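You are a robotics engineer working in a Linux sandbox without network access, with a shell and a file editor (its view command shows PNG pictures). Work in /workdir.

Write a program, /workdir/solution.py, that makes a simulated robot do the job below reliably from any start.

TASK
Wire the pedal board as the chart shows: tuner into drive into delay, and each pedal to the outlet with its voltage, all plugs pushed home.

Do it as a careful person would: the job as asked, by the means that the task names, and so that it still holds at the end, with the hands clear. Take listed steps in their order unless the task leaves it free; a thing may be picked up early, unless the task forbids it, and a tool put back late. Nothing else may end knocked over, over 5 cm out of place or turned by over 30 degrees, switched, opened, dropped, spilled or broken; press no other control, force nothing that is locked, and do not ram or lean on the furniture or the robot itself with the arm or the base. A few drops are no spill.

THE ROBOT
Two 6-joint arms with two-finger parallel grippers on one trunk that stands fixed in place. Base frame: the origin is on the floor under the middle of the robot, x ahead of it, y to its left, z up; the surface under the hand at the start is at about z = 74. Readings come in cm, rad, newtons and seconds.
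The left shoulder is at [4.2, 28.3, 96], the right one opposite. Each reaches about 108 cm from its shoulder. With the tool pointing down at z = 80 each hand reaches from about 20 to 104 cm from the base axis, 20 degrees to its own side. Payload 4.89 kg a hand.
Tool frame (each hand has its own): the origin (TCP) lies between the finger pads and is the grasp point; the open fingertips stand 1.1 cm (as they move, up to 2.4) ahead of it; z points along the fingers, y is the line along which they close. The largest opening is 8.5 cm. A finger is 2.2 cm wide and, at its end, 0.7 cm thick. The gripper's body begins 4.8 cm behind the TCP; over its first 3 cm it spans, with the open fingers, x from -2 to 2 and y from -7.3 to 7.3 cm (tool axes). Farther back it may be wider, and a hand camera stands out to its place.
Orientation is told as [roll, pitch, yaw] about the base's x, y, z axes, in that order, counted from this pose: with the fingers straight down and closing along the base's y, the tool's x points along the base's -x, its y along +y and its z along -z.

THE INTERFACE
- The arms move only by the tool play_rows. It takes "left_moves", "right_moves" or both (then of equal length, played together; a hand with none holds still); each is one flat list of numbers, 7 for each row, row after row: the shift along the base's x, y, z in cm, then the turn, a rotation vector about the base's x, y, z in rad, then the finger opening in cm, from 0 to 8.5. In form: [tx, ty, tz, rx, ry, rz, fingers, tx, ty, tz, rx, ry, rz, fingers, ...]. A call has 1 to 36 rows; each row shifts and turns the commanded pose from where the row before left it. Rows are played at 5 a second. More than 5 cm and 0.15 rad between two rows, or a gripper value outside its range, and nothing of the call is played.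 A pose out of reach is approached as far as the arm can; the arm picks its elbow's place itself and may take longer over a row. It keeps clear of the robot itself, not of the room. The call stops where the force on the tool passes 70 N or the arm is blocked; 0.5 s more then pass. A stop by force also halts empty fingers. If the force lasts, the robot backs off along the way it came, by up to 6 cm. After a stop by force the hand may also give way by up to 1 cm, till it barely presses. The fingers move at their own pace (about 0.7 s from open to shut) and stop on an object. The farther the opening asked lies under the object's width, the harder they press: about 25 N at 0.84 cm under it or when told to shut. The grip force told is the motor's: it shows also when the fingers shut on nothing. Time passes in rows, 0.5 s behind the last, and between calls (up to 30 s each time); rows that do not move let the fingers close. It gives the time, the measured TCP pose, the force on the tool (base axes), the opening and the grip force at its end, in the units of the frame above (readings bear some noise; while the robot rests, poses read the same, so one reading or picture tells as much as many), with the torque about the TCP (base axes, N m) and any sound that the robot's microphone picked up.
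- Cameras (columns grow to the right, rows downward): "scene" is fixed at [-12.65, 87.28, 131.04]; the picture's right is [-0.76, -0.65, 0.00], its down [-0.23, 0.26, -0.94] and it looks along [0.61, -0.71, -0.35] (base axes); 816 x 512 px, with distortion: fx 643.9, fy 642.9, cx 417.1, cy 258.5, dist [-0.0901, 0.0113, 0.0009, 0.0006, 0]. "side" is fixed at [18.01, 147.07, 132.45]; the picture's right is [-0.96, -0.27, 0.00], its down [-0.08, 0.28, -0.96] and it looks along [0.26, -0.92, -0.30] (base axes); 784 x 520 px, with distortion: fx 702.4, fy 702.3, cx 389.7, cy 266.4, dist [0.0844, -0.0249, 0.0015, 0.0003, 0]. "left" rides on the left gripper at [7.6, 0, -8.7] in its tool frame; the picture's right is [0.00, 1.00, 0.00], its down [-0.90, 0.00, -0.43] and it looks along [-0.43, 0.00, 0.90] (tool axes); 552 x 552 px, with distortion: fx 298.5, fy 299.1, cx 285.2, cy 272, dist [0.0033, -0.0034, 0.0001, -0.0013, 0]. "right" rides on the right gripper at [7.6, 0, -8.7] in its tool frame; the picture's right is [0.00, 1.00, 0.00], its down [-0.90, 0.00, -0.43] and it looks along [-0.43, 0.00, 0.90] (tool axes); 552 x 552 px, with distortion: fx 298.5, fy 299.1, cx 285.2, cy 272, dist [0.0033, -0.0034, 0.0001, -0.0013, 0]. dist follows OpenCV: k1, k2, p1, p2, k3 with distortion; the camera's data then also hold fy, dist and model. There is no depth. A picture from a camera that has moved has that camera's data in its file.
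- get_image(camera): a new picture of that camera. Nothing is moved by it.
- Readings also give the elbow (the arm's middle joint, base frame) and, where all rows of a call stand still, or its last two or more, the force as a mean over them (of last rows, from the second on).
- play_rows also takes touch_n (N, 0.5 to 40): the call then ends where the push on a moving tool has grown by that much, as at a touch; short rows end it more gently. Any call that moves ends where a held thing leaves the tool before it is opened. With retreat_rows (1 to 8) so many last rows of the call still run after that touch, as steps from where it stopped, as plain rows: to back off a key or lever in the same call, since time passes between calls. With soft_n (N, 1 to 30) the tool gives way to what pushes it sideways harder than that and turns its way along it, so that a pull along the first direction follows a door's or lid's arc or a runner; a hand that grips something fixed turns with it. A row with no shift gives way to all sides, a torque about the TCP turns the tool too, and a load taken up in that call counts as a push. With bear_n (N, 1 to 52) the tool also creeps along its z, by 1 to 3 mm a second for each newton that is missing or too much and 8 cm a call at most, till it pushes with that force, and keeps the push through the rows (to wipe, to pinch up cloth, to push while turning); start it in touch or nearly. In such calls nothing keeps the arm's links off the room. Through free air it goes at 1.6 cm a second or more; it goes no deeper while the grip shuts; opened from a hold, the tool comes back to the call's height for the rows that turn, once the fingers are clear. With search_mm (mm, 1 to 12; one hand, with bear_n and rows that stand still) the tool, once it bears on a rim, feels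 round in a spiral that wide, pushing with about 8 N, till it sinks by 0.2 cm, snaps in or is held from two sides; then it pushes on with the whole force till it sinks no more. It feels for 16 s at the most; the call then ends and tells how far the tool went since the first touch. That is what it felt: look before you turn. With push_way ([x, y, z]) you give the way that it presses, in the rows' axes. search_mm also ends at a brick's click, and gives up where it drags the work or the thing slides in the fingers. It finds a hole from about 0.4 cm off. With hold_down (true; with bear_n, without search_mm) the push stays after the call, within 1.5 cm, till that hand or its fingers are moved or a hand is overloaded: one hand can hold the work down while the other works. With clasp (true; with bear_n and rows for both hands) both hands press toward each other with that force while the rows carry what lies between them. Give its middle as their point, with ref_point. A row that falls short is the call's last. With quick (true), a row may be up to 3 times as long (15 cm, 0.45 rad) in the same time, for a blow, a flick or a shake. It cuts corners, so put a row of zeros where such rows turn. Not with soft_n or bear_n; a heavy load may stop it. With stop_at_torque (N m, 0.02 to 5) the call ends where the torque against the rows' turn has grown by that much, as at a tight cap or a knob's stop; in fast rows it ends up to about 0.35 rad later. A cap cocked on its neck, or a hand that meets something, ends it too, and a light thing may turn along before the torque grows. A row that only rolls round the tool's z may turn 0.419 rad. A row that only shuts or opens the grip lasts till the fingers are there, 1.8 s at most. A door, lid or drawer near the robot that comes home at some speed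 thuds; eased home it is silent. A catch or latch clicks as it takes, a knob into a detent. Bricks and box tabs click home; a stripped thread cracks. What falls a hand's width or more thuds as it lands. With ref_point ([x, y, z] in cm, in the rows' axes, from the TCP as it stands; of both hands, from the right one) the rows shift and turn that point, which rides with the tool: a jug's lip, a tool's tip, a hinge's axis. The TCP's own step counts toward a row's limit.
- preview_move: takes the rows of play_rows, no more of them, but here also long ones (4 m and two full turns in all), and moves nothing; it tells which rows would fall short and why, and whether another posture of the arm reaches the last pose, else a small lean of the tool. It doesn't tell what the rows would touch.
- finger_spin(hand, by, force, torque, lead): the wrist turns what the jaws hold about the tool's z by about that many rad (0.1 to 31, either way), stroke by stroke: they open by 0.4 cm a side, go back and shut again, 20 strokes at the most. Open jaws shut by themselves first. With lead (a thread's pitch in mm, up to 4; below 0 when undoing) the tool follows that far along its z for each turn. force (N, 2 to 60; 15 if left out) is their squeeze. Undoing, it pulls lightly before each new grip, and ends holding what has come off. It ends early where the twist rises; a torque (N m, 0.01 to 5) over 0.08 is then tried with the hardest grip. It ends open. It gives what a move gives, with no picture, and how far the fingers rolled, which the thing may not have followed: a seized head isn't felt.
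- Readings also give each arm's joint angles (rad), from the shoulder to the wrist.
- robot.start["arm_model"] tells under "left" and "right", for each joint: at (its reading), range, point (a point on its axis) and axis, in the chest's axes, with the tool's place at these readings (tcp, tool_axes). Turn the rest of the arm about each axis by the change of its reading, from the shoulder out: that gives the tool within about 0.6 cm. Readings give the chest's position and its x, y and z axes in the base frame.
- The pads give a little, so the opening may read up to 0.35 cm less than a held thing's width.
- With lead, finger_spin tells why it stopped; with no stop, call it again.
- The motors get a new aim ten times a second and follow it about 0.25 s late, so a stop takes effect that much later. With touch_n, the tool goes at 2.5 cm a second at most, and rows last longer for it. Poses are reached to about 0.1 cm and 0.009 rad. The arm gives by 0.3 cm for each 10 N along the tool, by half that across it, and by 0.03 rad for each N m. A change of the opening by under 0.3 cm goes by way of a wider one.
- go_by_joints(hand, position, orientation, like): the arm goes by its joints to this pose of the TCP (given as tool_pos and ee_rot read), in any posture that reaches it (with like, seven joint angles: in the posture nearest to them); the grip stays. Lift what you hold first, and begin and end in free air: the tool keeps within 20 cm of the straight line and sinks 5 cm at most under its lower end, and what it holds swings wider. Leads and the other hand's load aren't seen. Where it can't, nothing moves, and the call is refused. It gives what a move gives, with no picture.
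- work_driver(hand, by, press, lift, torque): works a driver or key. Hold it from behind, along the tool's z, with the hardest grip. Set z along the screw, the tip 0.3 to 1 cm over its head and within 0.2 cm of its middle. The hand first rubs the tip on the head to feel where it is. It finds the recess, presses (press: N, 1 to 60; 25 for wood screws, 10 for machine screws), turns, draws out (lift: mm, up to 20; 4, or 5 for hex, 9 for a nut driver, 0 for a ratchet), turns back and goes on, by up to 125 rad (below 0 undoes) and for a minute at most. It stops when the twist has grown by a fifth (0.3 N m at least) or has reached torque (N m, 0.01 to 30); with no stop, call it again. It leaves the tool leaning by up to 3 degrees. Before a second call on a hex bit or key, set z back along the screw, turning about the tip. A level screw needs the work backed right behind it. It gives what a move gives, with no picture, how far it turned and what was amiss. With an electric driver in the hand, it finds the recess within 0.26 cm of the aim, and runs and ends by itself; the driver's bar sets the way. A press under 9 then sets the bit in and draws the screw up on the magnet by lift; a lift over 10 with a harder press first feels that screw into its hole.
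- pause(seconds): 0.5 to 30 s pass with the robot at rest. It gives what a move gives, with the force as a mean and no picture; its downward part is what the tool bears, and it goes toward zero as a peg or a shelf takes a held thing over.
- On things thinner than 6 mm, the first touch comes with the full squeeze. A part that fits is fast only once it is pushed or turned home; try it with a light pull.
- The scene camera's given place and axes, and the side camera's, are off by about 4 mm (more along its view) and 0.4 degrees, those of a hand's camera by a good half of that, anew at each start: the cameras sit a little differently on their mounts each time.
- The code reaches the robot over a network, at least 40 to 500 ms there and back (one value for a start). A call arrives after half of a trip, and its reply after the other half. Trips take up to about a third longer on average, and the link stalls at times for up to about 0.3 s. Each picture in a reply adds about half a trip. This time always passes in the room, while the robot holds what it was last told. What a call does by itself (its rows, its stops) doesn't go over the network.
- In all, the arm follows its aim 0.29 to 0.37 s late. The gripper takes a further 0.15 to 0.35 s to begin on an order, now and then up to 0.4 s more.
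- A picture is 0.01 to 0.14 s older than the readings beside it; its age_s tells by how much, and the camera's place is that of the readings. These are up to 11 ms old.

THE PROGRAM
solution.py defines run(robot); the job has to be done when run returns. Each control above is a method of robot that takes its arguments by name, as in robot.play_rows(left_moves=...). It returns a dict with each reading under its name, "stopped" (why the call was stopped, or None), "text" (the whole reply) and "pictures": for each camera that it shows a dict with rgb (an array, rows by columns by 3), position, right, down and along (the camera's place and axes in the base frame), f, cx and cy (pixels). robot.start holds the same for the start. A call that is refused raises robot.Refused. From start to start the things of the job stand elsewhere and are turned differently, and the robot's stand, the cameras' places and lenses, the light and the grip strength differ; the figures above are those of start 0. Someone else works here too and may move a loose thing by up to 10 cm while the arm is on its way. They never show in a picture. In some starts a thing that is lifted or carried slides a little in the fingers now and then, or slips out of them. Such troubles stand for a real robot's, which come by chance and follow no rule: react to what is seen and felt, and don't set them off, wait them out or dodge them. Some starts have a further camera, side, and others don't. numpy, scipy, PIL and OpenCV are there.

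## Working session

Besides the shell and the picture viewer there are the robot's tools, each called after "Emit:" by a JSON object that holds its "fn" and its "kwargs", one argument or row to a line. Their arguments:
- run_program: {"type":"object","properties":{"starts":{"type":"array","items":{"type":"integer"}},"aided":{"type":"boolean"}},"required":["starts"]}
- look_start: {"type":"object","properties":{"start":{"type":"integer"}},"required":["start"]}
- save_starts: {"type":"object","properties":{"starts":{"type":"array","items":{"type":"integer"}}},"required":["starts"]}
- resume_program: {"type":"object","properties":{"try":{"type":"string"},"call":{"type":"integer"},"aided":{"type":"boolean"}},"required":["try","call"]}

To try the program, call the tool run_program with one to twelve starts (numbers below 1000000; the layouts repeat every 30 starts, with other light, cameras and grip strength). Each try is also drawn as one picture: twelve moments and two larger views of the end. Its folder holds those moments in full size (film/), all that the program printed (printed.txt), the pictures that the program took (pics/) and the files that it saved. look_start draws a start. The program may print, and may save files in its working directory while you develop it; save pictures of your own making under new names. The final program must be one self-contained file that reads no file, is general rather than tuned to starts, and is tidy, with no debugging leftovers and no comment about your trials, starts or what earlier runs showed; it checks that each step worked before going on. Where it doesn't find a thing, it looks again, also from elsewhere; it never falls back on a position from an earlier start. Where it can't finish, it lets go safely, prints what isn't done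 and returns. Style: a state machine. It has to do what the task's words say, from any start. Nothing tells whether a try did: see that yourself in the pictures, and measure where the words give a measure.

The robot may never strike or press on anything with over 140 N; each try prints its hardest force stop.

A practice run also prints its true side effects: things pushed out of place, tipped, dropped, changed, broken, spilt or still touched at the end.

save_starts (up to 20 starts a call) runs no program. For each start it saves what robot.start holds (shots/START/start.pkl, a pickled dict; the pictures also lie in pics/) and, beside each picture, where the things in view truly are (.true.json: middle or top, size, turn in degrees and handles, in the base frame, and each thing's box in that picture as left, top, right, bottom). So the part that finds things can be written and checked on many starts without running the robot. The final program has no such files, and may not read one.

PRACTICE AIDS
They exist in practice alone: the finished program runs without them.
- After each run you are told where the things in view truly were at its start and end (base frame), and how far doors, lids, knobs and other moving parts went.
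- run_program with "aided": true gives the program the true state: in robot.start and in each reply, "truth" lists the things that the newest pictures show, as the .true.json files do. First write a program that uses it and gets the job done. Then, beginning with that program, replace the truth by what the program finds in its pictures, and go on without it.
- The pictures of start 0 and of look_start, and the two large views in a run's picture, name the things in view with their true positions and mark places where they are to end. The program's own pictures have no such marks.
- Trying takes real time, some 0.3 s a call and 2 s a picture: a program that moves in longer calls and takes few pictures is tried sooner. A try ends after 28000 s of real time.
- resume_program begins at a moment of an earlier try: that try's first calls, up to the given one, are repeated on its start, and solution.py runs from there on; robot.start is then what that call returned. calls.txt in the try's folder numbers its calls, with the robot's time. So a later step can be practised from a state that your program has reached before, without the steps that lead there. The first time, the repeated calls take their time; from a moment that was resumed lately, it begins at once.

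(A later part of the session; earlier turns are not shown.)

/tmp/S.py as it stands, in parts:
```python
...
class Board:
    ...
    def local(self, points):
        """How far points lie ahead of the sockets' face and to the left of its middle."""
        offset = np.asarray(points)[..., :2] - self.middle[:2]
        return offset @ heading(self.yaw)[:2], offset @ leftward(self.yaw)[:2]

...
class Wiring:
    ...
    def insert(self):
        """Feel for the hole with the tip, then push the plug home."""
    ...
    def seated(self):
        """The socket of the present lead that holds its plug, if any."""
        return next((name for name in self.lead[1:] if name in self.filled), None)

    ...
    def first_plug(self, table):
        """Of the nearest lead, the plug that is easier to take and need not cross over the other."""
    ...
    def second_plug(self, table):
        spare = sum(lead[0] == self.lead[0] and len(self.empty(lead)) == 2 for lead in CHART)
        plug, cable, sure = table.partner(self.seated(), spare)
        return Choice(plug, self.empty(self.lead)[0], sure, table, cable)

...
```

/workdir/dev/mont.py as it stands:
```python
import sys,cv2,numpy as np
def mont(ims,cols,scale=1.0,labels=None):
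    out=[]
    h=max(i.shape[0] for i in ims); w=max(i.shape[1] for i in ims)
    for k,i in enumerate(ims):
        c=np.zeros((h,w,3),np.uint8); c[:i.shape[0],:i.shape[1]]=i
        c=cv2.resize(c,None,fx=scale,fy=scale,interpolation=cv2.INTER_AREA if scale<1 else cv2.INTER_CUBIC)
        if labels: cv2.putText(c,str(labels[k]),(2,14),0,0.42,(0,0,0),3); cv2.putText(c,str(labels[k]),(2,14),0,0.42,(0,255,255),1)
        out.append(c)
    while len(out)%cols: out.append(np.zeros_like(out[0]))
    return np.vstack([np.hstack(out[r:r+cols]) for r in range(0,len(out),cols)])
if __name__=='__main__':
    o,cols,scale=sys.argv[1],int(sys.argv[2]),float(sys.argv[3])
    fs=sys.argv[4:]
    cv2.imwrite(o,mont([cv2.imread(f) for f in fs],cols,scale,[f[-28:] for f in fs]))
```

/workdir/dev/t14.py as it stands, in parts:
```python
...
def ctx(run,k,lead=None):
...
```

```bash
cd /workdir; cat dev/parts/d_job.py
```

```text
# ---------------------------------------------------------------------------------------------
# The job
# ---------------------------------------------------------------------------------------------

SURVEY_HEIGHT, INSPECT_HEIGHT, CARRY_HEIGHT = 28.0, 13.0, 8.0     # of the TCP, over the table
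LEASH = 27.0              # the farthest that a loose plug is taken from its lead's seated end
PARTS_OF_A_SLIDE = np.linspace(0.125, 1, 8)
MAX_TRIES, MAX_TOWS, MAX_PRESSES, MAX_DOUBTS = 24, 4, 2, 2
HOME_GAP = 0.06           # a plug that stands out by less is home
# Where the table is surveyed from: ahead of the sockets, outward of the lead, and higher than usual.
LOOKOUTS = ((-15, 0, 0), (-15, 18, 0), (-21, -4, 5), (-15, -18, 0), (-10, 34, 2), (-10, -34, 2), (-9, 8, -3))


@dataclass
class Choice:
    """The plug to handle next and its socket. `sure` is 1 or more where no other look is needed;
    `offset` is how far to the side of its sockets a wholly loose lead lies."""
    plug: Plug
    socket: str
    sure: float = 1.0
    table: Table = None
    cable: np.ndarray = None
    partner: Plug = None
    offset: float = 0.0

    @property
    def merit(self):
        return min(self.sure, 1.0) - self.offset / 15


class Wiring:
    """The state machine: every state does one step, checks it, and returns the next state."""

    def __init__(self, robot):
        self.arms = Arms(robot)
        self.board = None
        self.hand = "left"
        self.filled = {}          # socket: the colour of the plug that is home in it
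        self.tries, self.doubts = Counter(), Counter()                                # for each lead
        self.tows, self.presses, self.rechecks = Counter(), Counter(), Counter()      # for each socket
        self.tugged = set()       # sockets whose cable may have been pulled
        self.centres = {}         # lead: where along the board it was last seen
        self.mistakes = []        # places where a closer look showed no plug
        self.lead = self.choice = self.seat = self.drop = None

    def run(self):
        state = self.find_board
        while state:
            try:
                state = state()
            except self.arms.robot.Refused as refusal:
                print(f"A move was refused in {state.__name__}: {refusal}")
                state = None if state == self.finish else self.finish

    # States: finding the board -----------------------------------------------------------------

    def find_board(self):
        for ahead, across, height in ((60, 20, 30), (50, 16, 38), (68, 30, 34)):
            self.arms.move({hand: [Pose(np.array([ahead, SIDE[hand] * across, TABLE_GUESS + height]))]
                            for hand in HANDS}, dict.fromkeys(HANDS, OPEN))
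            self.board = spot_board([self.arms.look(hand) for hand in HANDS])
            if self.board:
                return self.find_sockets
        print("The pedal board was not found.")
        return self.finish

    def find_sockets(self):
        for hand, distance, height in (("left", 9, 12), ("right", 9, 12), ("left", 6, 12), ("right", 13, 13)):
            self.bring(hand, Pose(self.board.place(-distance, SIDE[hand] * 13, height), self.board.yaw, -0.7))
            board = match_sockets(self.arms.look(hand), self.board)
            if board:
                self.board = board
                return self.measure_sockets
        print("The sockets were not found.")
        return self.finish

    def measure_sockets(self):
        shots, given = [], self.arms.mounts
        for across in (13, 9):
            for hand in sorted(HANDS, key=lambda hand: hand != self.hand):
                for distance, height, yaw, pitch in ((9, 12, 0, -0.7), (1, 10.5, 0.8, -0.4), (1, 10.5, -0.8, -0.4),
                                                     (1, 10.5, 0, 0)):
                    yaw += self.board.yaw
                    position = self.board.place(0, SIDE[hand] * across, height) - distance * heading(yaw)
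                    self.bring(hand, Pose(position, yaw, pitch))
                    shots.append((hand, self.arms.look(hand)))
            board, mounts, good = calibrate(shots, self.board, given)
            if min(good.values()) >= 3:
                self.board, self.arms.mounts = board, mounts
                return self.choose
        print("The sockets could not be measured.")
        return self.finish

    # States: one plug --------------------------------------------------------------------------

    def choose(self):
        """Survey the table for the next plug of the first lead that isn't done."""
        self.lead = next((lead for lead in CHART if self.empty(lead)), None)
        if self.lead is None or self.tries[self.lead] >= MAX_TRIES:
            return self.check
        self.tries[self.lead] += 1
        self.choice = None
        centre, outward = self.centres.get(self.lead, self.middle()), np.sign(self.middle())
        lookouts = [(ahead, centre + outward * aside, higher) for ahead, aside, higher in LOOKOUTS]
        visited = []
        while lookouts:
            ahead, across, higher = lookouts.pop(0)
            visited.append((ahead, across))
            hand = self.hand if SIDE[self.hand] * across > -8 else other_hand(self.hand)
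            place = self.board.place(np.clip(ahead, -22, -4), np.clip(across, -42, 42), SURVEY_HEIGHT + higher)
            self.bring(hand, Pose(place, self.board.yaw))
            table = Table(self.arms.look(hand), self.board, self.filled, self.mistakes)
            choice = self.second_plug(table) if self.seated() else self.first_plug(table)
            if choice and (not self.choice or choice.merit > self.choice.merit):
                self.choice, self.centres[self.lead] = choice, across
                ahead, across = self.board.local(choice.plug.front)
                if choice.plug.score and np.linalg.norm(np.array(visited) - [ahead - 9, across], axis=1).min() > 7:
                    lookouts.insert(0, (ahead - 9, across, 0))
            if self.choice and (self.choice.sure >= 1 or len(visited) >= 4 and self.tries[self.lead] % 3):
                break
        if self.choice:
            return self.inspect if self.choice.plug.score else self.tow
        print(f"No plug was found for {' and '.join(self.empty(self.lead))}.")
        self.tries[self.lead] += MAX_TRIES // 3
        self.mistakes = []
        return self.choose

    def inspect(self):
        """Look at the chosen plug from close by: is it there, and does it lie free?"""
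        plug, socket = self.choice.plug, self.choice.socket
        yaw = plug.yaw if abs(plug.yaw) < WRIST_TURN else wrap(plug.yaw + np.pi)
        close = self.look_closely(self.best_hand(plug, socket), [*plug.at(plug.shape.grip + 2)[:2], yaw])
        mark = plug.at(plug.shape.mark)
        near = [seen for seen in close.loose[plug.colour] if np.linalg.norm(seen.at(plug.shape.mark) - mark) < 2.5]
        seen = min(near, key=lambda seen: plug.distance(seen.at(plug.shape.mark)) - 4 * seen.score, default=None)
        if seen is None:
            self.mistakes.append(mark)
            return self.choose
        if seen.score > 0.75 and close.is_free(seen):
            self.choice.plug = seen
            return self.grasp
        if seen.score > 0.68 and self.tows[socket] >= MAX_TOWS and close.can_grip(seen):
            self.tows[socket] -= 2
            self.choice.plug = seen
            return self.grasp
        return self.tow if self.tows[socket] % 3 == 2 else self.uncover

    def uncover(self):
        """If another loose lead lies across the plug, take it by its cable and move it off."""
        survey, plug = self.choice.table, self.choice.plug
        other, cable = survey.crosser(plug)
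        hold = other and self.find_hold(other, cable, np.argmin(plug.distance(cable)))
        if hold is None:
            return self.tow
        self.tows[self.choice.socket] += 1
        room, moves = survey.room(other, cable, plug), self.slides(survey, hold)
        moves = moves[moves[:, 2] == 0]
        line = np.vstack([[other.at(along)[:2] for along in np.arange(other.shape.pin, other.shape.tail, -TRACE_STEP)],
                          cable[:, :2]])
        arc = TRACE_STEP * np.abs(np.arange(len(line)) - nearest(line, hold))
        lines = np.concatenate([line + share[:, None] * moves[:, None, :2]
                                for share in (np.maximum(1 - arc / 25, 0.3), np.ones(len(line)))], axis=1)
        off_cable = spatial.KDTree(self.choice.cable[:18, :2]).query(lines)[0].min(axis=1)
        merit = (3 * np.minimum(plug.distance(lines).min(axis=1), 3.0) + np.minimum(off_cable, 2.0)
                 + 2 * np.minimum(survey.clearance(room, hold + moves, CABLE_OPENING), 0)
                 + 0.5 * self.spot_merit(survey, room, other.shape, other.towed(hold, moves)[0])
                 - 0.1 * np.linalg.norm(moves, axis=1))
        self.drag(hold, hold + moves[np.argmax(merit)], 1.8)
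        return self.choose

    def tow(self):
        """Take a hemmed-in plug by its cable and slide it to a free place; the farther, the more often this failed."""
        survey, plug, cable = self.choice.table, self.choice.plug, self.choice.cable[:int(22 / TRACE_STEP)]
        self.tows[self.choice.socket] += 1
        hold = self.find_hold(plug, cable, 0)
        if hold is None:
            return self.choose
        room, moves = survey.room(plug, cable), self.slides(survey, hold)
        strain = self.strain(hold + moves, plug.shape.cable - 5 - TRACE_STEP * nearest(cable, hold))
        moves = moves[strain <= strain[~moves.any(axis=1)]]
        spots = [self.spot_merit(survey, room, plug.shape, grips) - self.strain(grips, LEASH)
                 for grips in plug.towed(hold, moves)]
        ploughed = sum(np.minimum(survey.clearance(room, hold + part * moves, 0.4), 0) for part in PARTS_OF_A_SLIDE)
        cost = max(0.16 - 0.06 * self.tows[self.choice.socket], -0.1)
        merit = (np.min(spots, axis=0) + 6 * ploughed
                 - cost * np.linalg.norm(moves[:, :2], axis=1) - 1.5 * np.abs(moves[:, 2]))
        self.drag(hold, hold + moves[np.argmax(merit)], 0.25)
        return self.choose

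    def grasp(self):
        plug = self.choice.plug
        if self.lower(plug.grip(), plug.shape.opening, 0.12):
            self.arms.grip(self.hand, 0)
            if self.holds_plug():
                self.drop = self.arms.position(self.hand)[2] - plug.front[2]
                return self.carry
        self.let_go(plug.shape.opening)
        return self.choose

    def carry(self):
        """Bring the plug in line with its socket, and see how it sits in the fingers."""
        arms, hand, shape = self.arms, self.hand, self.choice.plug.shape
        path = [arms.aims[hand].at_height(self.board.table + CARRY_HEIGHT)]
        ahead, across = self.board.local(path[0].position)
        if ahead > -6 and abs(across) > PLATE_HALF_WIDTH - 2:
            path.append(path[0].shifted((-9 - ahead) * heading(self.board.yaw)))
        doubtful = self.seated() and self.choice.sure < 1 and shape is BARREL
        self.doubts[self.lead] += bool(doubtful)
        ready = self.reach(hand, self.choice.socket) > 0.7 and not (doubtful and self.doubts[self.lead] <= MAX_DOUBTS)
        if ready:
            back = 10.5 if shape is BARREL else 14.5
            path.append(Pose(self.board.place(-back, SOCKETS[self.choice.socket], CARRY_HEIGHT), self.board.yaw))
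        arrived = arms.move({hand: path}, step=2.0, rest=1)
        if not arrived and arms.grip(hand, 0) < 0.12 or arms.width(hand) < 0.12:
            self.let_go(shape.opening)
            return self.choose
        pull = np.linalg.norm(arms.force(hand))
        if pull > 3.5 or not arrived:
            self.tugged.add(self.seated())
        if not (arrived and ready and self.holds_plug() and pull < 8):
            return self.set_down
        front = arms.position(hand) - shape.grip * heading(self.board.yaw) - self.drop * UP
        self.seat = find_held(arms.look(hand), front, self.board.yaw, shape)
        return self.set_down if self.seat is None else self.insert

    def insert(self):
        """Feel for the hole with the tip, then push the plug home."""
        arms, hand, shape = self.arms, self.hand, self.choice.plug.shape
        arms.snapped = False
        _, up, slope = self.seat
        tip = up + slope * (shape.pin - shape.grip)
        way = [self.at_socket(-1.3, tip).at_height(self.board.table + CARRY_HEIGHT)]
        for offset in (0.0, 0.3, -0.3, 0.6, -0.6):
            if not arms.move({hand: way + [self.at_socket(-1.3 if offset == 0 else -0.5, tip + offset)]}, step=2.0):
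                break
            arms.move({hand: [self.at_socket(0.5, tip + offset)]}, step=0.4, rest=2)
            if not self.holds_plug():
                break
            if self.push() < 9:
                self.push_home(up + offset)
                if arms.snapped or self.depth() > 0.6 * shape.pin:
                    return self.release
            way = [self.at_socket(-0.6, tip + offset)]
        self.withdraw()
        return self.set_down

    def release(self):
        """Let go of the plug in its socket; it is home if it snapped in."""
        arms, hand, socket = self.arms, self.hand, self.choice.socket
        eased = arms.aims[hand].position + (0.1 + (arms.position(hand) - arms.aims[hand].position)
                                            @ heading(self.board.yaw)) * heading(self.board.yaw)
        arms.move({hand: [Pose(eased, self.board.yaw)]})
        self.let_go(self.choice.plug.shape.opening + 0.1)
        if not arms.snapped:
            return self.verify
        self.filled[socket] = self.choice.plug.colour
        if self.choice.partner:
            self.centres[self.lead] = (SOCKETS[socket] + self.board.local(self.choice.partner.front)[1]) / 2
        print(f"{socket}: home")
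        return self.choose

    def verify(self):
        """See how deep a plug is in that gave no snap."""
        plug, socket = self.choice.plug, self.choice.socket
        gap = self.gaps([socket])[socket]
        if gap is None:
            return self.choose
        if gap < 2 * HOME_GAP and self.presses[socket]:
            self.filled[socket] = plug.colour
            print(f"{socket}: home")
            return self.choose
        plug.front, plug.yaw = self.board.socket(socket) - gap * heading(self.board.yaw), self.board.yaw
        return self.press

    def press(self):
        """Grip a plug anew in its socket and push it home; if that keeps failing, take it out."""
        arms, plug, socket = self.arms, self.choice.plug, self.choice.socket
        self.presses[socket] += 1
        self.tries[self.lead] += 1
        self.seat, self.drop, arms.snapped = np.zeros(3), FINGER_LENGTH - plug.shape.radius, False
        self.bring(max(HANDS, key=lambda hand: self.reach(hand, socket)), self.over(plug.grip(), INSPECT_HEIGHT))
        if self.lower(plug.grip(), plug.shape.opening, SOCKET_HEIGHT - plug.shape.radius):
            arms.grip(self.hand, 0)
            if self.presses[socket] > MAX_PRESSES and self.holds_plug():
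                self.presses[socket] = 0
                self.withdraw()
                return self.set_down
            self.push_home(0.0)
        if self.tries[self.lead] < MAX_TRIES:
            return self.release
        self.let_go(plug.shape.opening)
        return self.choose

    def set_down(self):
        """Lay the held plug on a free place in front of its socket, to be gripped anew."""
        table, plug, socket = self.choice.table, self.choice.plug, self.choice.socket
        spots = lattice(np.arange(-22.0, -7), SOCKETS[socket] + np.arange(-24.0, 25), [0.0])
        places = self.board.place(spots[:, :1], spots[:, 1:2], 0.0)
        grips = np.column_stack([places[:, :2], np.full(len(places), self.board.yaw)])
        inserter = max(HANDS, key=lambda hand: self.reach(hand, socket))
        merit = (self.spot_merit(table, table.room(plug, table.cable(plug, 15)), plug.shape, grips) - self.strain(grips, LEASH)
                 - 0.08 * np.hypot(spots[:, 0] + 11, spots[:, 1] - SOCKETS[socket])
                 - [9 * (self.arms.slack(inserter, self.over(grip, CARRY_HEIGHT)) < 2) for grip in grips])
        grip = grips[np.argmax(merit)]
        self.arms.move({self.hand: [self.arms.aims[self.hand].at_height(self.board.table + CARRY_HEIGHT),
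                                    self.over(grip, CARRY_HEIGHT), self.over(grip, FINGER_LENGTH + 2)]}, step=2.0)
        self.arms.move({self.hand: [self.over(grip, FINGER_LENGTH + 0.15)]}, step=0.5, touch_n=10)
        self.let_go(plug.shape.opening + 0.4)
        self.centres[self.lead] = (SOCKETS[socket] + self.board.local(grip)[1]) / 2
        return self.choose

    # States: the end ---------------------------------------------------------------------------

    def check(self):
        """Look at all seated plugs once more, and go back to any that is out or not home."""
        for socket, gap in self.gaps(self.filled).items():
            if (gap is None or gap > HOME_GAP or socket in self.tugged) and not self.rechecks[socket]:
                self.rechecks[socket] += 1
                self.presses[socket] = 0
                self.lead = next(lead for lead in CHART if socket in lead)
                plug = Plug(self.filled.pop(socket), self.board.socket(socket), self.board.yaw)
                self.choice = Choice(plug, socket, table=self.choice.table if self.choice else None)
                return self.verify
        return self.finish

    def finish(self):
        """Let go of whatever is held, move both hands clear, and tell what isn't done."""
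        if self.board:
            if 0.12 < self.arms.width(self.hand) and self.arms.openings[self.hand] == 0:
                self.let_go(2.2)
            self.arms.move({hand: [self.park(hand)] for hand in HANDS}, dict.fromkeys(HANDS, OPEN))
        missing = [name for lead in CHART for name in self.empty(lead)]
        print("Not done: no plug is home in " + ", ".join(missing) + "." if missing else "All ten plugs are home.")

    # Choosing ----------------------------------------------------------------------------------

    def empty(self, lead):
        return [name for name in lead[1:] if name not in self.filled]

    def seated(self):
        """The socket of the present lead that holds its plug, if any."""
        return next((name for name in self.lead[1:] if name in self.filled), None)

    def middle(self):
        return np.mean([SOCKETS[name] for name in self.lead[1:]])

    def first_plug(self, table):
        """Of the nearest lead, the plug that is easier to take and need not cross over the other."""
        def across(plug):
            return self.board.local(plug.front)[1]

        def offset(pair):
            return abs(np.mean([across(plug) for plug in pair]) - self.middle())

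        def merit(end):
            spread = (SOCKETS[sockets[end]] - across(pair[1 - end])) * (1, -1)[end]
            return np.clip(spread, -15, 15) + 12 * table.is_free(pair[end]) - 6 * self.tows[sockets[end]]

        colour, *sockets = self.lead
        pair = min(table.leads(colour), key=offset, default=None)
        if pair is None:
            return None
        end = max((end for end in (0, 1) if pair[end].score), key=merit)
        sure = np.interp(min(plug.score for plug in pair), [0.0, 0.65], [0.3, 1.0])
        return Choice(pair[end], sockets[end], sure, table, table.cable(pair[end], 22), pair[1 - end], offset(pair))

    def second_plug(self, table):
        spare = sum(lead[0] == self.lead[0] and len(self.empty(lead)) == 2 for lead in CHART)
        plug, cable, sure = table.partner(self.seated(), spare)
        return Choice(plug, self.empty(self.lead)[0], sure, table, cable)

    def find_hold(self, plug, cable, wanted):
        """A free place on a cable near its point `wanted`, checked from close by; or None."""
        survey, known = self.choice.table, self.choice.plug
        order = np.argsort(np.abs(np.arange(2, len(cable)) - wanted), kind="stable") + 2
        hold = survey.hold(plug.colour, cable[order], survey.room(plug, cable, known))
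        if hold is None:
            return None
        lookout = [*(hold[:2] + 4 * heading(hold[2])[:2]), hold[2]]
        close = self.look_closely(self.handier(self.over(lookout, INSPECT_HEIGHT)), lookout)
        cable = close.centred(plug.colour, cable)
        return close.hold(plug.colour, cable[order], close.room(plug, cable, known))

    def handier(self, pose):
        """The hand for a pose: the one in use, unless the other reaches it much better."""
        slacks = {hand: self.arms.slack(hand, pose) for hand in HANDS}
        return max(HANDS, key=lambda hand: slacks[hand] + 8 * (hand == self.hand and slacks[hand] > 4))

    def reach(self, hand, socket):
        """How much farther the arm could stretch when it puts a plug into this socket."""
        return min(self.arms.slack(hand, Pose(self.board.place(ahead, SOCKETS[socket], height)))
                   for ahead, height in ((-0.8, SOCKET_HEIGHT + 2), (-2.0, CARRY_HEIGHT)))

    def best_hand(self, plug, socket):
        def merit(hand):
            to_plug = self.arms.slack(hand, self.over(plug.grip(), CARRY_HEIGHT))
            slack = min(to_plug, self.reach(hand, socket))
            return slack + 6 * (hand == self.hand and slack > 4) - 50 * (to_plug < 0.7)

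        return max(HANDS, key=merit)

    def spot_merit(self, table, room, shape, grips):
        """How good a place each of `grips` is for a plug: free, in reach, and facing ahead."""
        behind = np.column_stack([laid_out(np.array([[shape.tail - shape.grip - 2, 0]]), grips)[:, 0], grips[:, 2]])
        merit = 3 * np.minimum(table.clearance(room, grips, shape.opening, shape), 1.2)
        merit += np.clip(table.clearance(room, behind, 0.0), -1, 0.5)
        merit -= 2 * np.maximum(np.abs(grips[:, 2]) - 1.6, 0)
        merit -= np.maximum(5 - TABLE_FRONT - self.board.local(grips)[0], 0)
        merit -= [9 * (self.arms.slack(self.hand, self.over(grip, CARRY_HEIGHT)) < 1.5) for grip in grips]
        return merit

    def strain(self, places, length):
        """By how much places lie farther than `length` from the present lead's seated plug."""
        if not self.seated():
            return np.zeros(len(places))
        tail = self.board.socket(self.seated()) + SHAPES[self.lead[0]].tail * heading(self.board.yaw)
        return np.maximum(np.linalg.norm(places[:, :2] - tail[:2], axis=1) - length, 0)

    def slides(self, table, hold):
        """The shifts and turns that the hand can make along the table from `hold`."""
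        moves = lattice(np.arange(-12.0, 13), np.arange(-12.0, 13), np.arange(-3, 4) * 0.35)
        possible = np.abs(hold[2] + moves[:, 2]) < WRIST_TURN
        for part in PARTS_OF_A_SLIDE:
            possible &= table.hand_fits(hold + part * moves)
        possible &= [self.arms.slack(self.hand, self.over(hold + move, FINGER_LENGTH)) > 1 for move in moves]
        return moves[possible | ~moves.any(axis=1)]

    # Moving ------------------------------------------------------------------------------------

    def over(self, pose, height):
        """The hand over a place (x, y, yaw), with its TCP at a height over the table."""
        return Pose(np.array([pose[0], pose[1], self.board.table + height]), pose[2])

    def park(self, hand):
        return Pose(self.board.place(-20, SIDE[hand] * 44, SURVEY_HEIGHT), self.board.yaw)

    def bring(self, hand, pose):
        """Take an open hand to a pose, and the other one out of its way."""
        idle, self.hand = other_hand(hand), hand
        paths = {hand: [pose]}
        if np.linalg.norm(self.arms.position(idle) - self.park(idle).position) > 4:
            paths[idle] = [self.park(idle)]
        if not self.arms.move(paths, {hand: OPEN}) and idle in paths:
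            self.arms.move({idle: paths[idle]})
            self.arms.move({hand: [pose]})

    def look_closely(self, hand, pose):
        self.bring(hand, self.over(pose, INSPECT_HEIGHT))
        return Table(self.arms.look(hand), self.board, self.filled)

    def lower(self, pose, opening, height):
        """Go down until the fingertips are at a height over the table. True unless they are blocked."""
        arms, hand, goal = self.arms, self.hand, self.over(pose, FINGER_LENGTH + height)
        return (arms.move({hand: [self.over(pose, CARRY_HEIGHT + 1)] * 3}, {hand: opening})
                and (arms.move({hand: [goal]}, step=0.5, rest=2, touch_n=10)
                     or arms.position(hand)[2] - self.board.table - FINGER_LENGTH < max(height, 0) + 0.25))

    def drag(self, hold, goal, height):
        """Pinch a cable at `hold` and take it to `goal`, with the fingertips at a height over the table."""
        if self.lower(hold, CABLE_OPENING, -0.15) and 0.12 < self.arms.grip(self.hand, 0) < 1.0:
            path = [self.over(pose, FINGER_LENGTH + height) for pose in (hold, goal)]
            if not self.arms.move({self.hand: path + [self.over(goal, FINGER_LENGTH + 0.25)]}, step=0.5, touch_n=6):
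                self.tugged.add(self.seated())
        self.let_go(CABLE_OPENING + 0.9)

    def let_go(self, opening):
        self.arms.grip(self.hand, opening)
        self.arms.move({self.hand: [self.arms.aims[self.hand].at_height(self.board.table + CARRY_HEIGHT + 2)]}, step=2.5)
        self.mistakes = []

    def holds_plug(self):
        return -0.2 < self.arms.width(self.hand) - 2 * self.choice.plug.shape.radius < 0.14

    def at_socket(self, depth, up):
        """The hand's pose with the tip `depth` inside the socket, for a plug that sits `up` high."""
        shape = self.choice.plug.shape
        along = depth - shape.pin + shape.grip - self.seat[0]
        return Pose(self.board.socket(self.choice.socket) + along * heading(self.board.yaw) + (self.drop - up) * UP,
                    self.board.yaw)

    def depth(self):
        return (self.arms.position(self.hand) - self.at_socket(0.0, 0.0).position) @ heading(self.board.yaw)

    def push(self):
        return -self.arms.force(self.hand) @ heading(self.board.yaw)

    def push_home(self, up):
        """Push until the plug snaps in or the force is well over what that takes."""
        arms, hand = self.arms, self.hand
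        arms.move({hand: [self.at_socket(self.choice.plug.shape.pin + 0.7, up)]}, step=0.35, rest=2, touch_n=22)
        for _ in range(4):
            if arms.snapped or self.push() > 25:
                break
            arms.move({hand: [arms.aims[hand].shifted(0.3 * heading(self.board.yaw))]}, rest=2)

    def withdraw(self):
        aim = self.arms.aims[self.hand]
        self.arms.move({self.hand: [aim.shifted((-1.5 - max(self.depth(), 0) - self.push() / STIFFNESS)
                                                * heading(self.board.yaw))]}, step=0.6)

    def gaps(self, sockets):
        """How far the plug in each of these sockets stands out; None where two looks show none."""
        colours = {name: lead[0] for lead in CHART for name in lead[1:]}
        gaps = dict.fromkeys(sockets)
        for ahead, aside in ((-1.0, 4.0), (-4.0, -1.0)):
            waiting = sorted((name for name in gaps if gaps[name] is None or gaps[name] > HOME_GAP), key=SOCKETS.get)
            while waiting:
                across = SOCKETS[waiting[0]] + aside
                pose = Pose(self.board.place(ahead, across, INSPECT_HEIGHT - 1), self.board.yaw)
                self.bring(self.handier(pose), pose)
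                view = self.arms.look(self.hand)
                while waiting and SOCKETS[waiting[0]] < across + 7:
                    name = waiting.pop(0)
                    seen = [gap for gap in (gaps[name], find_gap(view, self.board, name, colours[name])) if gap is not None]
                    gaps[name] = min(seen, default=None)
        return gaps


def other_hand(hand):
    return HANDS[1 - HANDS.index(hand)]


def nearest(line, pose):
    return np.argmin(np.linalg.norm(line[:, :2] - pose[:2], axis=1))


def run(robot):
    Wiring(robot).run()
```

```bash
cd /workdir; cat dev/build.sh dev/x_dev.py dev/t15.py dev/tr.sh; ps aux | grep python | head
```

```text
#!/bin/bash
cd /workdir; cat dev/parts/[a-w]_*.py > solution.py; [ "$1" = final ] || cat dev/x_dev.py >> solution.py; python3 -c "import ast;ast.parse(open('solution.py').read())"; wc -l solution.py


# ---- development wrapper ----
class Spy:
    def __init__(s,r): s.r=r; s.start=r.start; s.log=[]; s.Refused=r.Refused; s.state=''; s.t=0; s.out=open('trace.txt','w')
    def play_rows(s,**k):
        o=s.r.play_rows(**k); s.t=o['time_s']; s.log.append(dict({a:b for a,b in o.items() if a!='pictures'},state=s.state,args=k))
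        hs=[h for h in HANDS if h+'_moves' in k]
        s.out.write(f"   {len(s.log)} "+' | '.join(f"{h[0]} {o[h+'_tool_pos']} {o[h+'_ee_rot'][2]:.2f} F{o.get(h+'_mean force',o[h+'_force'])} w{o[h+'_gripper_width']}" for h in hs)+f" {o.get('heard','')} {o['stopped'] or ''}\n"); s.out.flush()
        return o
    def get_image(s,**k):
        o=s.r.get_image(**k); s.n=getattr(s,'n',0)+1; c=k['camera']; pic=dict(o['pictures'][c]); pic['png']=cv2.imencode('.png',pic.pop('rgb'))[1]
        s.log.append(dict(o,pictures={c:pic},camera=c,state=s.state)); s.out.write(f"   {len(s.log)} pic {c} #{s.n} {o.get('heard','')}\n"); return o
def run(robot):
    import pickle,traceback
    robot=Spy(robot); W=Wiring(robot); seq=[]
    def spied(name):
        f=getattr(W,name)
        def g():
            robot.state=name; c=W.choice
            info=f"{c.socket} {c.plug.colour} {np.round(c.plug.front[:2],1)} yaw {c.plug.yaw:.2f} sc {c.plug.score:.2f} sure {c.sure:.1f}" if c and name not in('choose','check','finish') else ''
            if name=='insert': info+=f" seat {np.round(W.seat,2)} drop {W.drop:.2f}"
            robot.out.write(f"{name} t={robot.t} {info}\n"); seq.append(name); return f()
        g.__name__=name; setattr(W,name,g)
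    for n in 'find_board find_sockets measure_sockets choose inspect uncover tow grasp carry insert release verify press set_down check finish'.split(): spied(n)
    import builtins; P=builtins.print
    globals()['print']=lambda *a: (robot.out.write('## '+' '.join(map(str,a))+'\n'), None if str(a[0]).endswith(': home') else P(*a))
    try: W.run()
    except Exception: P(traceback.format_exc()[-900:])
    finally:
        P(robot.t,dict(Counter(n for n in seq if n in('choose','uncover','tow','grasp','insert','verify','press','set_down'))))
        pickle.dump(robot.log,open('log.pkl','wb'))
        if W.board: pickle.dump((W.board.middle,W.board.yaw,W.arms.mounts),open('cal.pkl','wb'))
        robot.out.close()
# replay all logged survey views through first/second_plug; compare with the plug that was then really taken
import sys,re,time; sys.path.insert(0,'/workdir/dev')
from lib import *
from t12 import Fake
col={n:l[0] for l in CHART for n in l[1:]}
for run in sys.argv[1:]:
    V,b=runviews(run); filled={}; out=[]; first=False; cur=None
    for l in open(f'/workdir/runs/{run}/trace.txt'):
        m=re.match(r'## (.*): home',l)
        if m: filled[m.group(1)]=col[m.group(1)]
        if l.startswith('choose'): first=True; cur=None
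        m=re.search(r'pic \w+ #(\d+)',l)
        if m and first and V[int(m.group(1))-1]['state']=='choose':
            first=False; k=int(m.group(1))
            W=Wiring(Fake(run)); W.board=b; W.filled=dict(filled); W.lead=next(l for l in CHART if W.empty(l)); t=time.process_time()
            T=Table(V[k-1]['view'],b,W.filled); c=W.second_plug(T) if W.seated() else W.first_plug(T); cur=(k,c,time.process_time()-t,bool(W.seated()))
            if len(out)>17: break
        m=re.match(r'(inspect|tow) t=\S+ (\w+ \w+) (\w+) \[(.*?)\] yaw (\S+) sc (\S+) sure (\S+)',l)
        if m and cur:
            k,c,t,sec=cur; cur=None
            same=c is not None and np.linalg.norm(c.plug.front[:2]-np.array(m.group(4).split(),float))<1.5
            if c is None: out.append(f'#{k}:None')
            elif not same or c.sure<1: out.append(f"#{k}[{'2nd' if sec else '1st'} {c.socket} {np.round(c.plug.front[:2])} s{c.sure:.1f}/{m.group(7)}{' same' if same else ''}]")
            elif sec and c.plug.colour=='black': out.append(f'{c.sure:.1f}/{m.group(7)}({t:.0f}s)')
    print(run,' '.join(out),flush=True)
#!/bin/bash
# compact trace: states with picture numbers
awk '/^   /{ if($2=="pic") printf " %s", $4; else if($0~/stopped/) printf " STOP"; if($0~/snap/) printf " snap"; else if ($0~/thud|click|crack/) printf " SOUND"; next} /^(carry|release|grasp)/{printf " | %s",$1; next} /^(insert)/{printf " | insert%s",substr($0,index($0," seat")); next} /^(uncover|tow)/{printf " | %s",$1; next} /^inspect/{$2="";printf " | %s",$0; next} /^choose/{printf "\n%s",$0; next} {printf " | %s",$0}END{print ""}' /workdir/runs/$1/trace.txt | sed 's/seat \[0. 0. 0.\] //'
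agent     2060  0.0  0.0   4320  2636 ?        S    18:08   0:00 grep python
```

```bash
cd /workdir; cat dev/t14.py; cat dev/lib.py; cat dev/pics.py
```

```text
# dry run of second_plug + tow on logged survey views (close look replaced by the survey itself)
import sys,re,time; sys.path.insert(0,'/workdir/dev')
from lib import *
from t12 import Fake
col={n:l[0] for l in CHART for n in l[1:]}
def ctx(run,k,lead=None):
    V,b=runviews(run); filled={}
    for l in open(f'/workdir/runs/{run}/trace.txt'):
        m=re.match(r'## (.*): home',l)
        if m: filled[m.group(1)]=col[m.group(1)]
        if re.search(rf'#{k} ',l): break
    W=Wiring(Fake(run)); W.board=b; W.filled=filled; W.hand=V[k-1]['hand']
    W.lead=CHART[lead] if lead is not None else next(l for l in CHART if W.empty(l))
    return W,Table(V[k-1]['view'],b,filled)
def draw(T,lines,hold,goal):
    v=T.view; im=cv2.resize(v.rgb,None,fx=2,fy=2); z=T.board.table+0.5
    P=lambda p: tuple(int(2*x) for x in v.project([p[0],p[1],z]))
    if hold is not None:
        for p,c in((hold,(0,200,0)),(goal,(0,200,255))):
            q=laid_out(np.array([[-1.1,-1.3],[1.1,-1.3],[1.1,1.3],[-1.1,1.3]]),p[None])[0]; cv2.polylines(im,[np.int32([P(x) for x in q])],True,c,2)
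        cv2.arrowedLine(im,P(hold),P(goal),(0,200,0),1)
    for line,c in lines: cv2.polylines(im,[np.int32([P(x) for x in line])],False,c,1)
    c=int(np.clip(np.mean([P(x)[0] for x in lines[0][0]]),300,804))
    return im[100:720,c-300:c+300]
if __name__=='__main__':
    ims=[]
    for a in sys.argv[1:]:
        run,ks,*ld=a.split(':')
        for k in map(int,ks.split(',')):
            W,T=ctx(run,k,int(ld[0]) if ld else None); t=time.time()
            W.choice=c=W.second_plug(T) if W.seated() else W.first_plug(T)
            got=[None,None]
            def drag(h,g,z): got[:]=h,g
            W.drag=drag; W.look_closely=lambda h,p:T; r=W.uncover(); tow=r==W.tow; tow and W.tow(); h,g=got
            ex=[(c.cable,(255,255,0)),([c.plug.at(c.plug.shape.tail),c.plug.at(c.plug.shape.pin)],(0,255,0))]
            if h is not None and tow:
                for gr in c.plug.towed(h,(g-h)[None]): ex.append((laid_out(np.array([[-2.2,0],[2.5,0]]),gr)[0],(255,0,255)))
            print(run,k,c.socket,np.round(c.plug.front[:2],1),round(c.sure,1),'tow' if tow else 'uncover',None if h is None else np.round(g-h,2),round(time.time()-t,1)); ims.append(draw(T,ex,h,g))
    sheet(ims,4,'/workdir/dev/m1.png',0.75)
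import sys,glob,os,pickle,numpy as np,cv2
sys.path.insert(0,'/workdir/dev')
from mont import mont
src=''.join(open(f).read() for f in sorted(glob.glob('/workdir/dev/parts/[a-w]_*.py')))
open('/tmp/S.py','w').write(src); sys.path.insert(0,'/tmp')
from S import *
def tplugs(truth):
    out=[];lead=None;k=-1
    for t in truth:
        if 'lead' in t['name']: lead=t;k+=1
        elif 'plug' in t['name']:
            col='black' if 'power' in t['name'] else (lead['name'].split()[0] if lead else '?')
            if col not in SHAPES or (col=='black')!=('power' in t['name']): col='red' if 'jack' in t['name'] else 'black'
            c=np.array(t['centre']); yaw=np.radians(t['yaw']+90); sh=SHAPES[col]; half=(sh.pin-sh.tail)/2
            if lead and 'corners' in lead:
                ends=np.array(lead['corners'])[[0,-1]]
                d=lambda y: np.min(np.linalg.norm(ends[:,:2]-(c-half*heading(y))[:2],axis=1))
                if d(yaw+np.pi)<d(yaw): yaw=wrap(yaw+np.pi)
            out.append(dict(lead=k,col=col,c=c,front=c+(half-sh.pin)*heading(yaw),yaw=wrap(yaw),tilt=t['tilt']))
    return out
def logviews(run):
    """list of dict(n,hand,view,reading,truth)"""
    L=pickle.load(open(f'/workdir/runs/{run}/log.pkl','rb')); out=[];last=None;m={}
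    for i,e in enumerate(L):
        if 'camera' not in e: last=e; continue
        h=e['camera']; p=e['pictures'][h]; tool=np.array(last[h+'_tool_pos'])
        m.setdefault(h,View.given_mount(p,tool))
        out.append(dict(n=i+1,hand=h,view=View(p,tool,m[h]),reading=last,truth=e.get('truth')))
    return out,m
def calibrated(run):
    f=f'/tmp/cal_{run}.pkl'
    V,m=logviews(run)
    if os.path.exists(f): mid,yaw,m2=pickle.load(open(f,'rb')); b=Board(mid,yaw)
    else:
        b=spot_board([v['view'] for v in V[:2]]); b=match_sockets(V[2]['view'],b)
        b,m2,good=calibrate([(v['hand'],v['view']) for v in V[2:10]],b,m)
        pickle.dump((b.middle,b.yaw,m2),open(f,'wb'))
    for v in V: v['view']=v['view'].remounted(m2[v['hand']])
    return V,b
def runviews(run):
    """calibrated views of a dev-build run: list of dict(n (call no.), k (picture no.), hand, view, state), board"""
    L=pickle.load(open(f'/workdir/runs/{run}/log.pkl','rb')); mid,yaw,m=pickle.load(open(f'/workdir/runs/{run}/cal.pkl','rb'))
    out=[];last=None
    for i,e in enumerate(L):
        if 'camera' not in e: last=e; continue
        h=e['camera']; p=dict(e['pictures'][h]); p['rgb']=cv2.imdecode(p['png'],1)
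        out.append(dict(n=i+1,k=len(out)+1,hand=h,view=View(p,np.array(last[h+'_tool_pos']),m[h]),state=e['state'],reading=last))
    return out,Board(mid,yaw)
def sheet(imgs,cols,path,scale=1.0):
    imgs=[cv2.resize(np.ascontiguousarray(i),None,fx=scale,fy=scale,interpolation=cv2.INTER_AREA) for i in imgs]
    h=max(i.shape[0] for i in imgs); w=max(i.shape[1] for i in imgs); rows=-(-len(imgs)//cols)
    S=np.zeros((rows*h,cols*w,3),np.uint8)
    for k,i in enumerate(imgs): S[k//cols*h:k//cols*h+i.shape[0],k%cols*w:k%cols*w+i.shape[1]]=i
    cv2.imwrite(path,S[...,::-1])
# usage: pics.py run cols scale k1 k2 ...   (picture numbers as in trace.txt)
import sys; sys.path.insert(0,'/workdir/dev')
from lib import *
V,b=runviews(sys.argv[1]); ims=[]
for k in sys.argv[4:]:
    v=V[int(k)-1]; i=v['view'].rgb.copy(); cv2.putText(i,f"#{k} {v['state']} {v['hand']}",(5,545),0,0.7,(0,255,0),2); ims.append(i)
sheet(ims,int(sys.argv[2]),'/workdir/dev/m1.png',float(sys.argv[3]))
```

```bash
cd /workdir; OMP_NUM_THREADS=1 timeout 500 python3 dev/t14.py 007_start10:41,55 007_start11:45,49 2>&1 | tail -20
```

```text
007_start10 41 supply 12V [ 67.6 -14.1] 0.1 tow [-6. -3.  0.] 19.0
007_start10 55 supply 9V [55.6 21. ] 4.1 tow [0. 1. 0.] 18.2
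007_start11 45 supply 9V [96.1 46.3] 0.1 tow None 1.6
007_start11 49 supply 9V [73.3 12.2] 0.1 tow None 1.2
```

View /workdir/dev/m1.png

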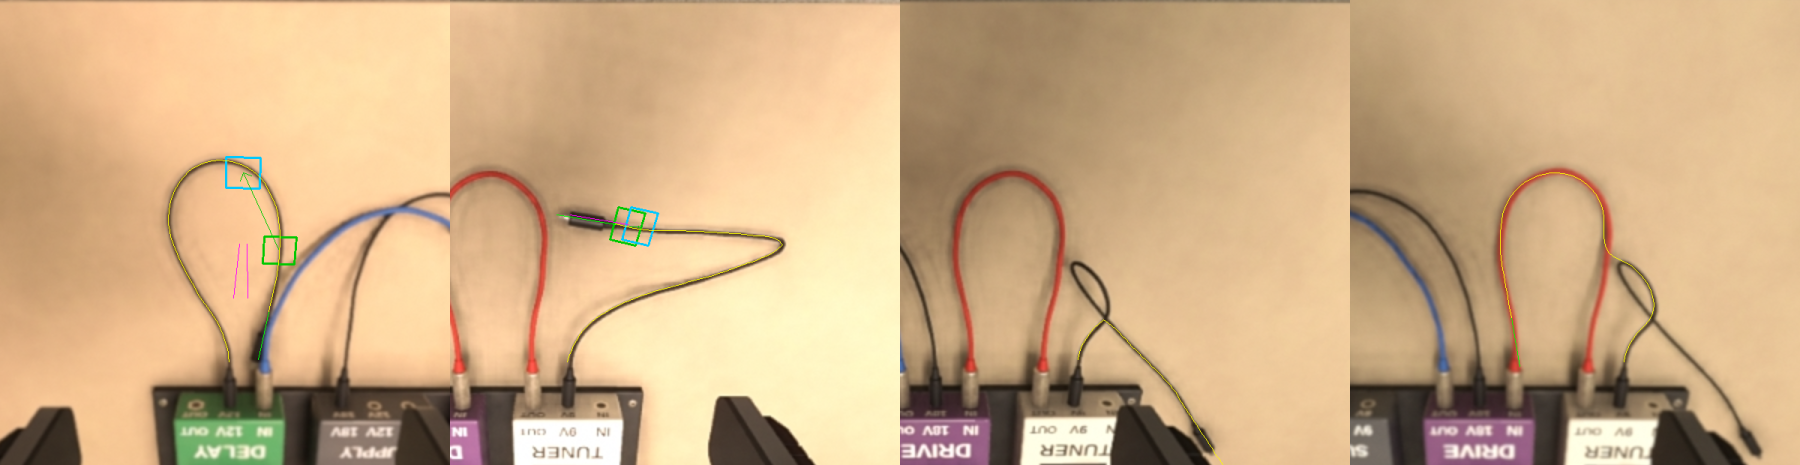

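```bash
cd /workdir; dev/tr.sh 007_start11 | cut -c1-330; dev/tr.sh 007_start10 | cut -c1-330
```

```text
 | find_board t=0  #1 #2 | find_sockets t=1.6  #3 | measure_sockets t=4.3  #4 #5 #6 #7 #8 #9 #10 #11
choose t=26.7  #12 | inspect  drive in red [64.9 13.1] yaw 0.21 sc 0.94 sure 1.0 #13 | grasp | carry #14 | insert drop 1.77 snap | release | ## drive in: home
choose t=56.4  #15 | inspect  tuner out red [62.9 23.8] yaw 0.60 sc 0.89 sure 1.3 #16 | grasp | carry #17 | insert drop 1.78 snap | release | ## tuner out: home
choose t=84.8  #18 | inspect  delay in blue [69. -7.5] yaw 0.30 sc 0.87 sure 1.0 #19 | grasp | carry #20 | insert seat [-0.22 -0.09  0.01] drop 1.74 snap | release | ## delay in: home
choose t=114.7  #21 | inspect  drive out blue [65.9 2. ] yaw 0.53 sc 0.86 sure 1.2 #22 | grasp | carry #23 | insert seat [-0.2  -0.05  0.02] drop 1.84 snap | release | ## drive out: home
choose t=146.2  #24 | inspect  supply 18V black [66.1 -2.7] yaw 0.18 sc 1.03 sure 1.0 #25 | grasp | carry #26 | insert drop 1.94 snap | release | ## supply 18V: home
choose t=177.7  #27 | inspect  drive 18V black [64.2 7.3] yaw 0.44 sc 1.00 sure 3.1 #28 | grasp | carry #29 | insert drop 1.94 snap | release | ## drive 18V: home
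choose t=208.5  #30 | inspect  delay 12V black [ 67.8 -23.9] yaw 0.03 sc 1.01 sure 1.0 #31 | grasp | carry #32 | insert drop 1.91 snap | release | ## delay 12V: home
choose t=237.7  #33 | inspect  supply 12V black [ 67.6 -14.4] yaw -0.15 sc 0.99 sure 2.9 #34 | uncover | tow #35
choose t=260.4  #36 | inspect  supply 12V black [ 66.7 -15.4] yaw -0.18 sc 1.00 sure 2.7 #37 | grasp | carry #38 | insert drop 1.90 snap | release | ## supply 12V: home
choose t=287.2  #39 #40 #41 #42 | inspect  tuner 9V black [78.3 45.1] yaw 0.66 sc 0.95 sure 0.3 #43 | grasp | carry #44 | insert drop 1.90 snap | release | ## tuner 9V: home
choose t=329.2  #45 #46 #47 #48 | tow
choose t=342.7  #49 #50 #51 #52 #53 #54 #55 | tow
choose t=374.0  #56 #57 #58 #59 | tow
choose t=390.6  #60 #61 #62 #63 | tow
choose t=408.5  #64 #65 #66 #67 #68 #69 #70 | tow
choose t=455.4  #71 #72 #73 #74 | tow
choose t=482.5  #75 #76 #77 #78 | tow
choose t=511.1  #79 #80 #81 #82 #83 #84 #85 | tow
choose t=559.5  #86 #87 #88 #89 | tow
choose t=587.2  #90 #91 #92 #93 | tow
choose t=615.7  #94 #95 #96 #97 #98 #99 #100 | tow
choose t=660.3  #101 #102 #103 #104 | tow
choose t=685.6  #105 #106 #107 #108 | tow
choose t=714.1  #109 #110 #111 #112 #113 #114 #115 | tow
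choose t=763.6  #116 #117 #118 #119 | tow
choose t=791.0  #120 #121 #122 #123 | tow
choose t=820.3  #124 #125 #126 #127 #128 #129 #130 | tow
choose t=874.2  #131 #132 #133 #134 | tow
choose t=906.9  #135 #136 #137 #138 | tow
choose t=940.5  #139 #140 #141 #142 #143 | inspect  supply 9V black [84.1 36.5] yaw 0.62 sc 0.99 sure 2.8 #144 | grasp | carry #145 | insert drop 1.92 snap | release | ## supply 9V: home
choose t=1019.1  | check t=1019.1  #146 #147 #148 #149 | finish t=1032.2  | ## All ten plugs are home.
 | find_board t=0  #1 #2 | find_sockets t=1.5  #3 | measure_sockets t=4.0  #4 #5 #6 #7 #8 #9 #10 #11
choose t=23.8  #12 | inspect  drive in red [60.3 11.5] yaw 0.35 sc 0.93 sure 1.0 #13 | grasp | carry #14 | insert drop 1.85 snap | release | ## drive in: home
choose t=51.6  #15 | inspect  tuner out red [57.4 22.9] yaw 0.68 sc 0.90 sure 1.3 #16 | grasp | carry #17 | insert drop 1.88 snap | release | ## tuner out: home
choose t=78.1  #18 | inspect  drive out blue [55. 1.8] yaw -0.17 sc 0.96 sure 1.0 #19 | grasp | carry #20 | insert drop 1.78 STOP snap | release | ## drive out: home
choose t=104.4  #21 | inspect  delay in blue [53.6 -8.5] yaw -0.98 sc 1.02 sure 1.5 #22 | uncover #23
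choose t=131.7  #24 | inspect  delay in blue [55.1 -7.5] yaw -0.77 sc 0.95 sure 1.4 #25 | grasp | carry #26 | insert seat [-0.05  0.13  0.07] drop 1.89 snap | release | ## delay in: home
choose t=164.4  #27 #28 | inspect  supply 18V black [63. -3.7] yaw -0.27 sc 0.98 sure 1.0 #29 | grasp | carry #30 | insert seat [0.13 0.09 0.01] drop 1.88 snap | release | ## supply 18V: home
choose t=196.3  #31 | inspect  drive 18V black [65. 6.] yaw -0.06 sc 0.61 sure 1.9 #32 | uncover | tow #33
choose t=222.7  #34 | inspect  drive 18V black [61.1 7.9] yaw 0.17 sc 1.04 sure 3.8 #35 | grasp | carry #36 | insert drop 1.92 snap | release | ## drive 18V: home
choose t=249.3  #37 #38 | inspect  delay 12V black [ 63.2 -22.4] yaw 0.00 sc 1.01 sure 1.0 #39 | grasp | carry #40 | insert drop 1.90 snap | release | ## delay 12V: home
choose t=277.8  #41 #42 | inspect  supply 12V black [ 68.5 -14.7] yaw -0.24 sc 0.88 sure 2.8 #43 | uncover | tow #44
choose t=304.2  #45 | inspect  supply 12V black [ 60.6 -14.2] yaw -0.23 sc 0.90 sure 3.2 #46 | grasp | carry #47 | insert seat [0.13 0.11 0.01] drop 2.12 snap | release | ## supply 12V: home
choose t=329.6  #48 #49 | inspect  tuner 9V black [68.8 28.3] yaw 0.00 sc 1.03 sure 1.0 #50 | grasp | carry #51 | insert drop 1.91 snap | release | ## tuner 9V: home
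choose t=359.9  #52 | inspect  supply 9V black [67.6 18.7] yaw -0.03 sc 0.84 sure 2.9 #53 | uncover | tow #54 STOP STOP
choose t=386.0  #55 #56 #57 #58 #59 #60 #61 | tow #62
choose t=451.7  #63 #64 #65 #66 | tow #67 STOP
choose t=501.8  #68 | inspect  supply 9V black [49.4 11.5] yaw -2.16 sc 1.05 sure 2.3 #69 | grasp | carry #70 | insert seat [-0.16 -0.04  0.01] drop 1.96 snap | release | ## supply 9V: home
choose t=537.9  | check t=537.9  #71 #72 #73 #74 | finish t=547.6  | ## All ten plugs are home.
```

```bash
cd /workdir; cat > dev/t16.py <<'E'
# second/first plug choice for given views
import sys,time; sys.path.insert(0,'/workdir/dev')
from t14 import *
for a in sys.argv[1:]:
    run,ks=a.split(':')
    for k in map(int,ks.split(',')):
        t=time.process_time(); W,T=ctx(run,k); t1=time.process_time()
        c=W.second_plug(T) if W.seated() else W.first_plug(T)
        print(run,k,'cam',np.round(T.board.local(T.view.position)),'loose',[(np.round(p.front[:2]).tolist(),round(p.score,2)) for p in T.loose[W.lead[0]]],c and (c.socket,np.round(c.plug.front[:2],1),round(c.plug.score,2),round(c.sure,2),round(c.offset,1)),round(t1-t,1),round(time.process_time()-t1,1),flush=True)
E
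OMP_NUM_THREADS=1 timeout 500 python3 dev/t16.py 007_start11:39,40,41,42,46,47,48,50,51,52,53,54,55 2>&1 | tail -20; cat /tmp/a.txt | tail -n +5; cat /tmp/b.txt | tail -n +6
```

```text
007_start11 39 cam [-23.   8.] loose [([78.0, 45.0], 0.95)] ('tuner 9V', array([78.3, 45.1]), 0.95, np.float64(0.3), np.float64(31.1)) 5.9 1.6
007_start11 40 cam [-23.  25.] loose [([84.0, 37.0], 0.99), ([73.0, 63.0], 0.74)] ('supply 9V', array([84.1, 37.4]), 0.99, np.float64(0.3), np.float64(31.1)) 6.8 4.3
007_start11 41 cam [-28.   4.] loose [([78.0, 45.0], 0.95)] ('tuner 9V', array([78.4, 45.2]), 0.95, np.float64(0.3), np.float64(31.0)) 5.2 2.0
007_start11 42 cam [-23. -10.] loose [] None 4.9 0.0
007_start11 46 cam [-22.  26.] loose [([84.0, 37.0], 1.0), ([73.0, 63.0], 0.66), ([65.0, 19.0], 0.61)] ('supply 9V', array([84.2, 36.6]), 1.0, 1.0, 0.0) 6.1 5.2
007_start11 47 cam [-29.   4.] loose [] ('supply 9V', array([72.8, 12.5]), 0.0, np.float32(0.07), 0.0) 4.3 0.9
007_start11 48 cam [-23. -10.] loose [] ('supply 9V', array([71.5, 20. ]), 0.0, np.float32(0.08), 0.0) 5.4 1.0
007_start11 50 cam [-23.  26.] loose [([84.0, 37.0], 0.99), ([64.0, 19.0], 0.6), ([72.0, 62.0], 0.59)] ('supply 9V', array([84.2, 36.6]), 0.99, 1.0, 0.0) 6.0 5.7
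007_start11 51 cam [-29.   4.] loose [] ('supply 9V', array([72.9, 12.6]), 0.0, np.float32(0.07), 0.0) 4.6 1.1
007_start11 52 cam [-23. -10.] loose [] ('supply 9V', array([73.6, 14.1]), 0.0, np.float32(0.06), 0.0) 5.4 1.1
007_start11 53 cam [-17.  42.] loose [([84.0, 37.0], 0.99), ([77.0, 78.0], 0.76)] ('supply 9V', array([84.1, 36.6]), 0.99, np.float64(3.96), 0.0) 4.9 5.1
007_start11 54 cam [-17. -26.] loose [] ('supply 9V', array([33.8, 24.6]), 0.0, np.float32(0.0), 0.0) 3.8 0.9
007_start11 55 cam [-16.  16.] loose [([62.0, -6.0], 0.66)] ('supply 9V', array([95.6, 43.8]), 0.0, np.float32(0.07), 0.0) 4.6 3.6
007_start6 #27[2nd drive 18V [58. -1.] s0.9/1.0 same] 3.2/3.2(9s) 3.6/3.6(8s) 3.7/3.7(9s) 4.8/3.8(12s)
007_start7 #27[1st supply 18V [69. -3.] s0.3/1.0 same] #31[2nd drive 18V [ 74. -26.] s0.1/3.7] 3.4/3.4(12s) 3.8/3.8(7s) #44[1st supply 9V [78. 32.] s1.0/1.0] #47[2nd supply 9V [78. 32.] s3.7/2.9] 4.7/3.7(10s) 4.7/3.7(10s)
006_start2 3.8/3.8(15s) 3.8/3.7(9s) #36[1st supply 9V [73. 31.] s0.3/0.6 same] 4.6/3.6(11s)
006_start3 3.7/3.7(9s) #30[1st delay 12V [ 74. -38.] s0.3/1.0] 3.4/2.5(7s) #37[1st tuner 9V [75. 42.] s0.3/1.0 same] 3.4/2.2(10s) 3.6/2.4(8s)
005_start0 3.7/3.7(12s) 3.7/3.7(12s) 3.7/3.7(9s) 4.4/3.4(10s)
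```

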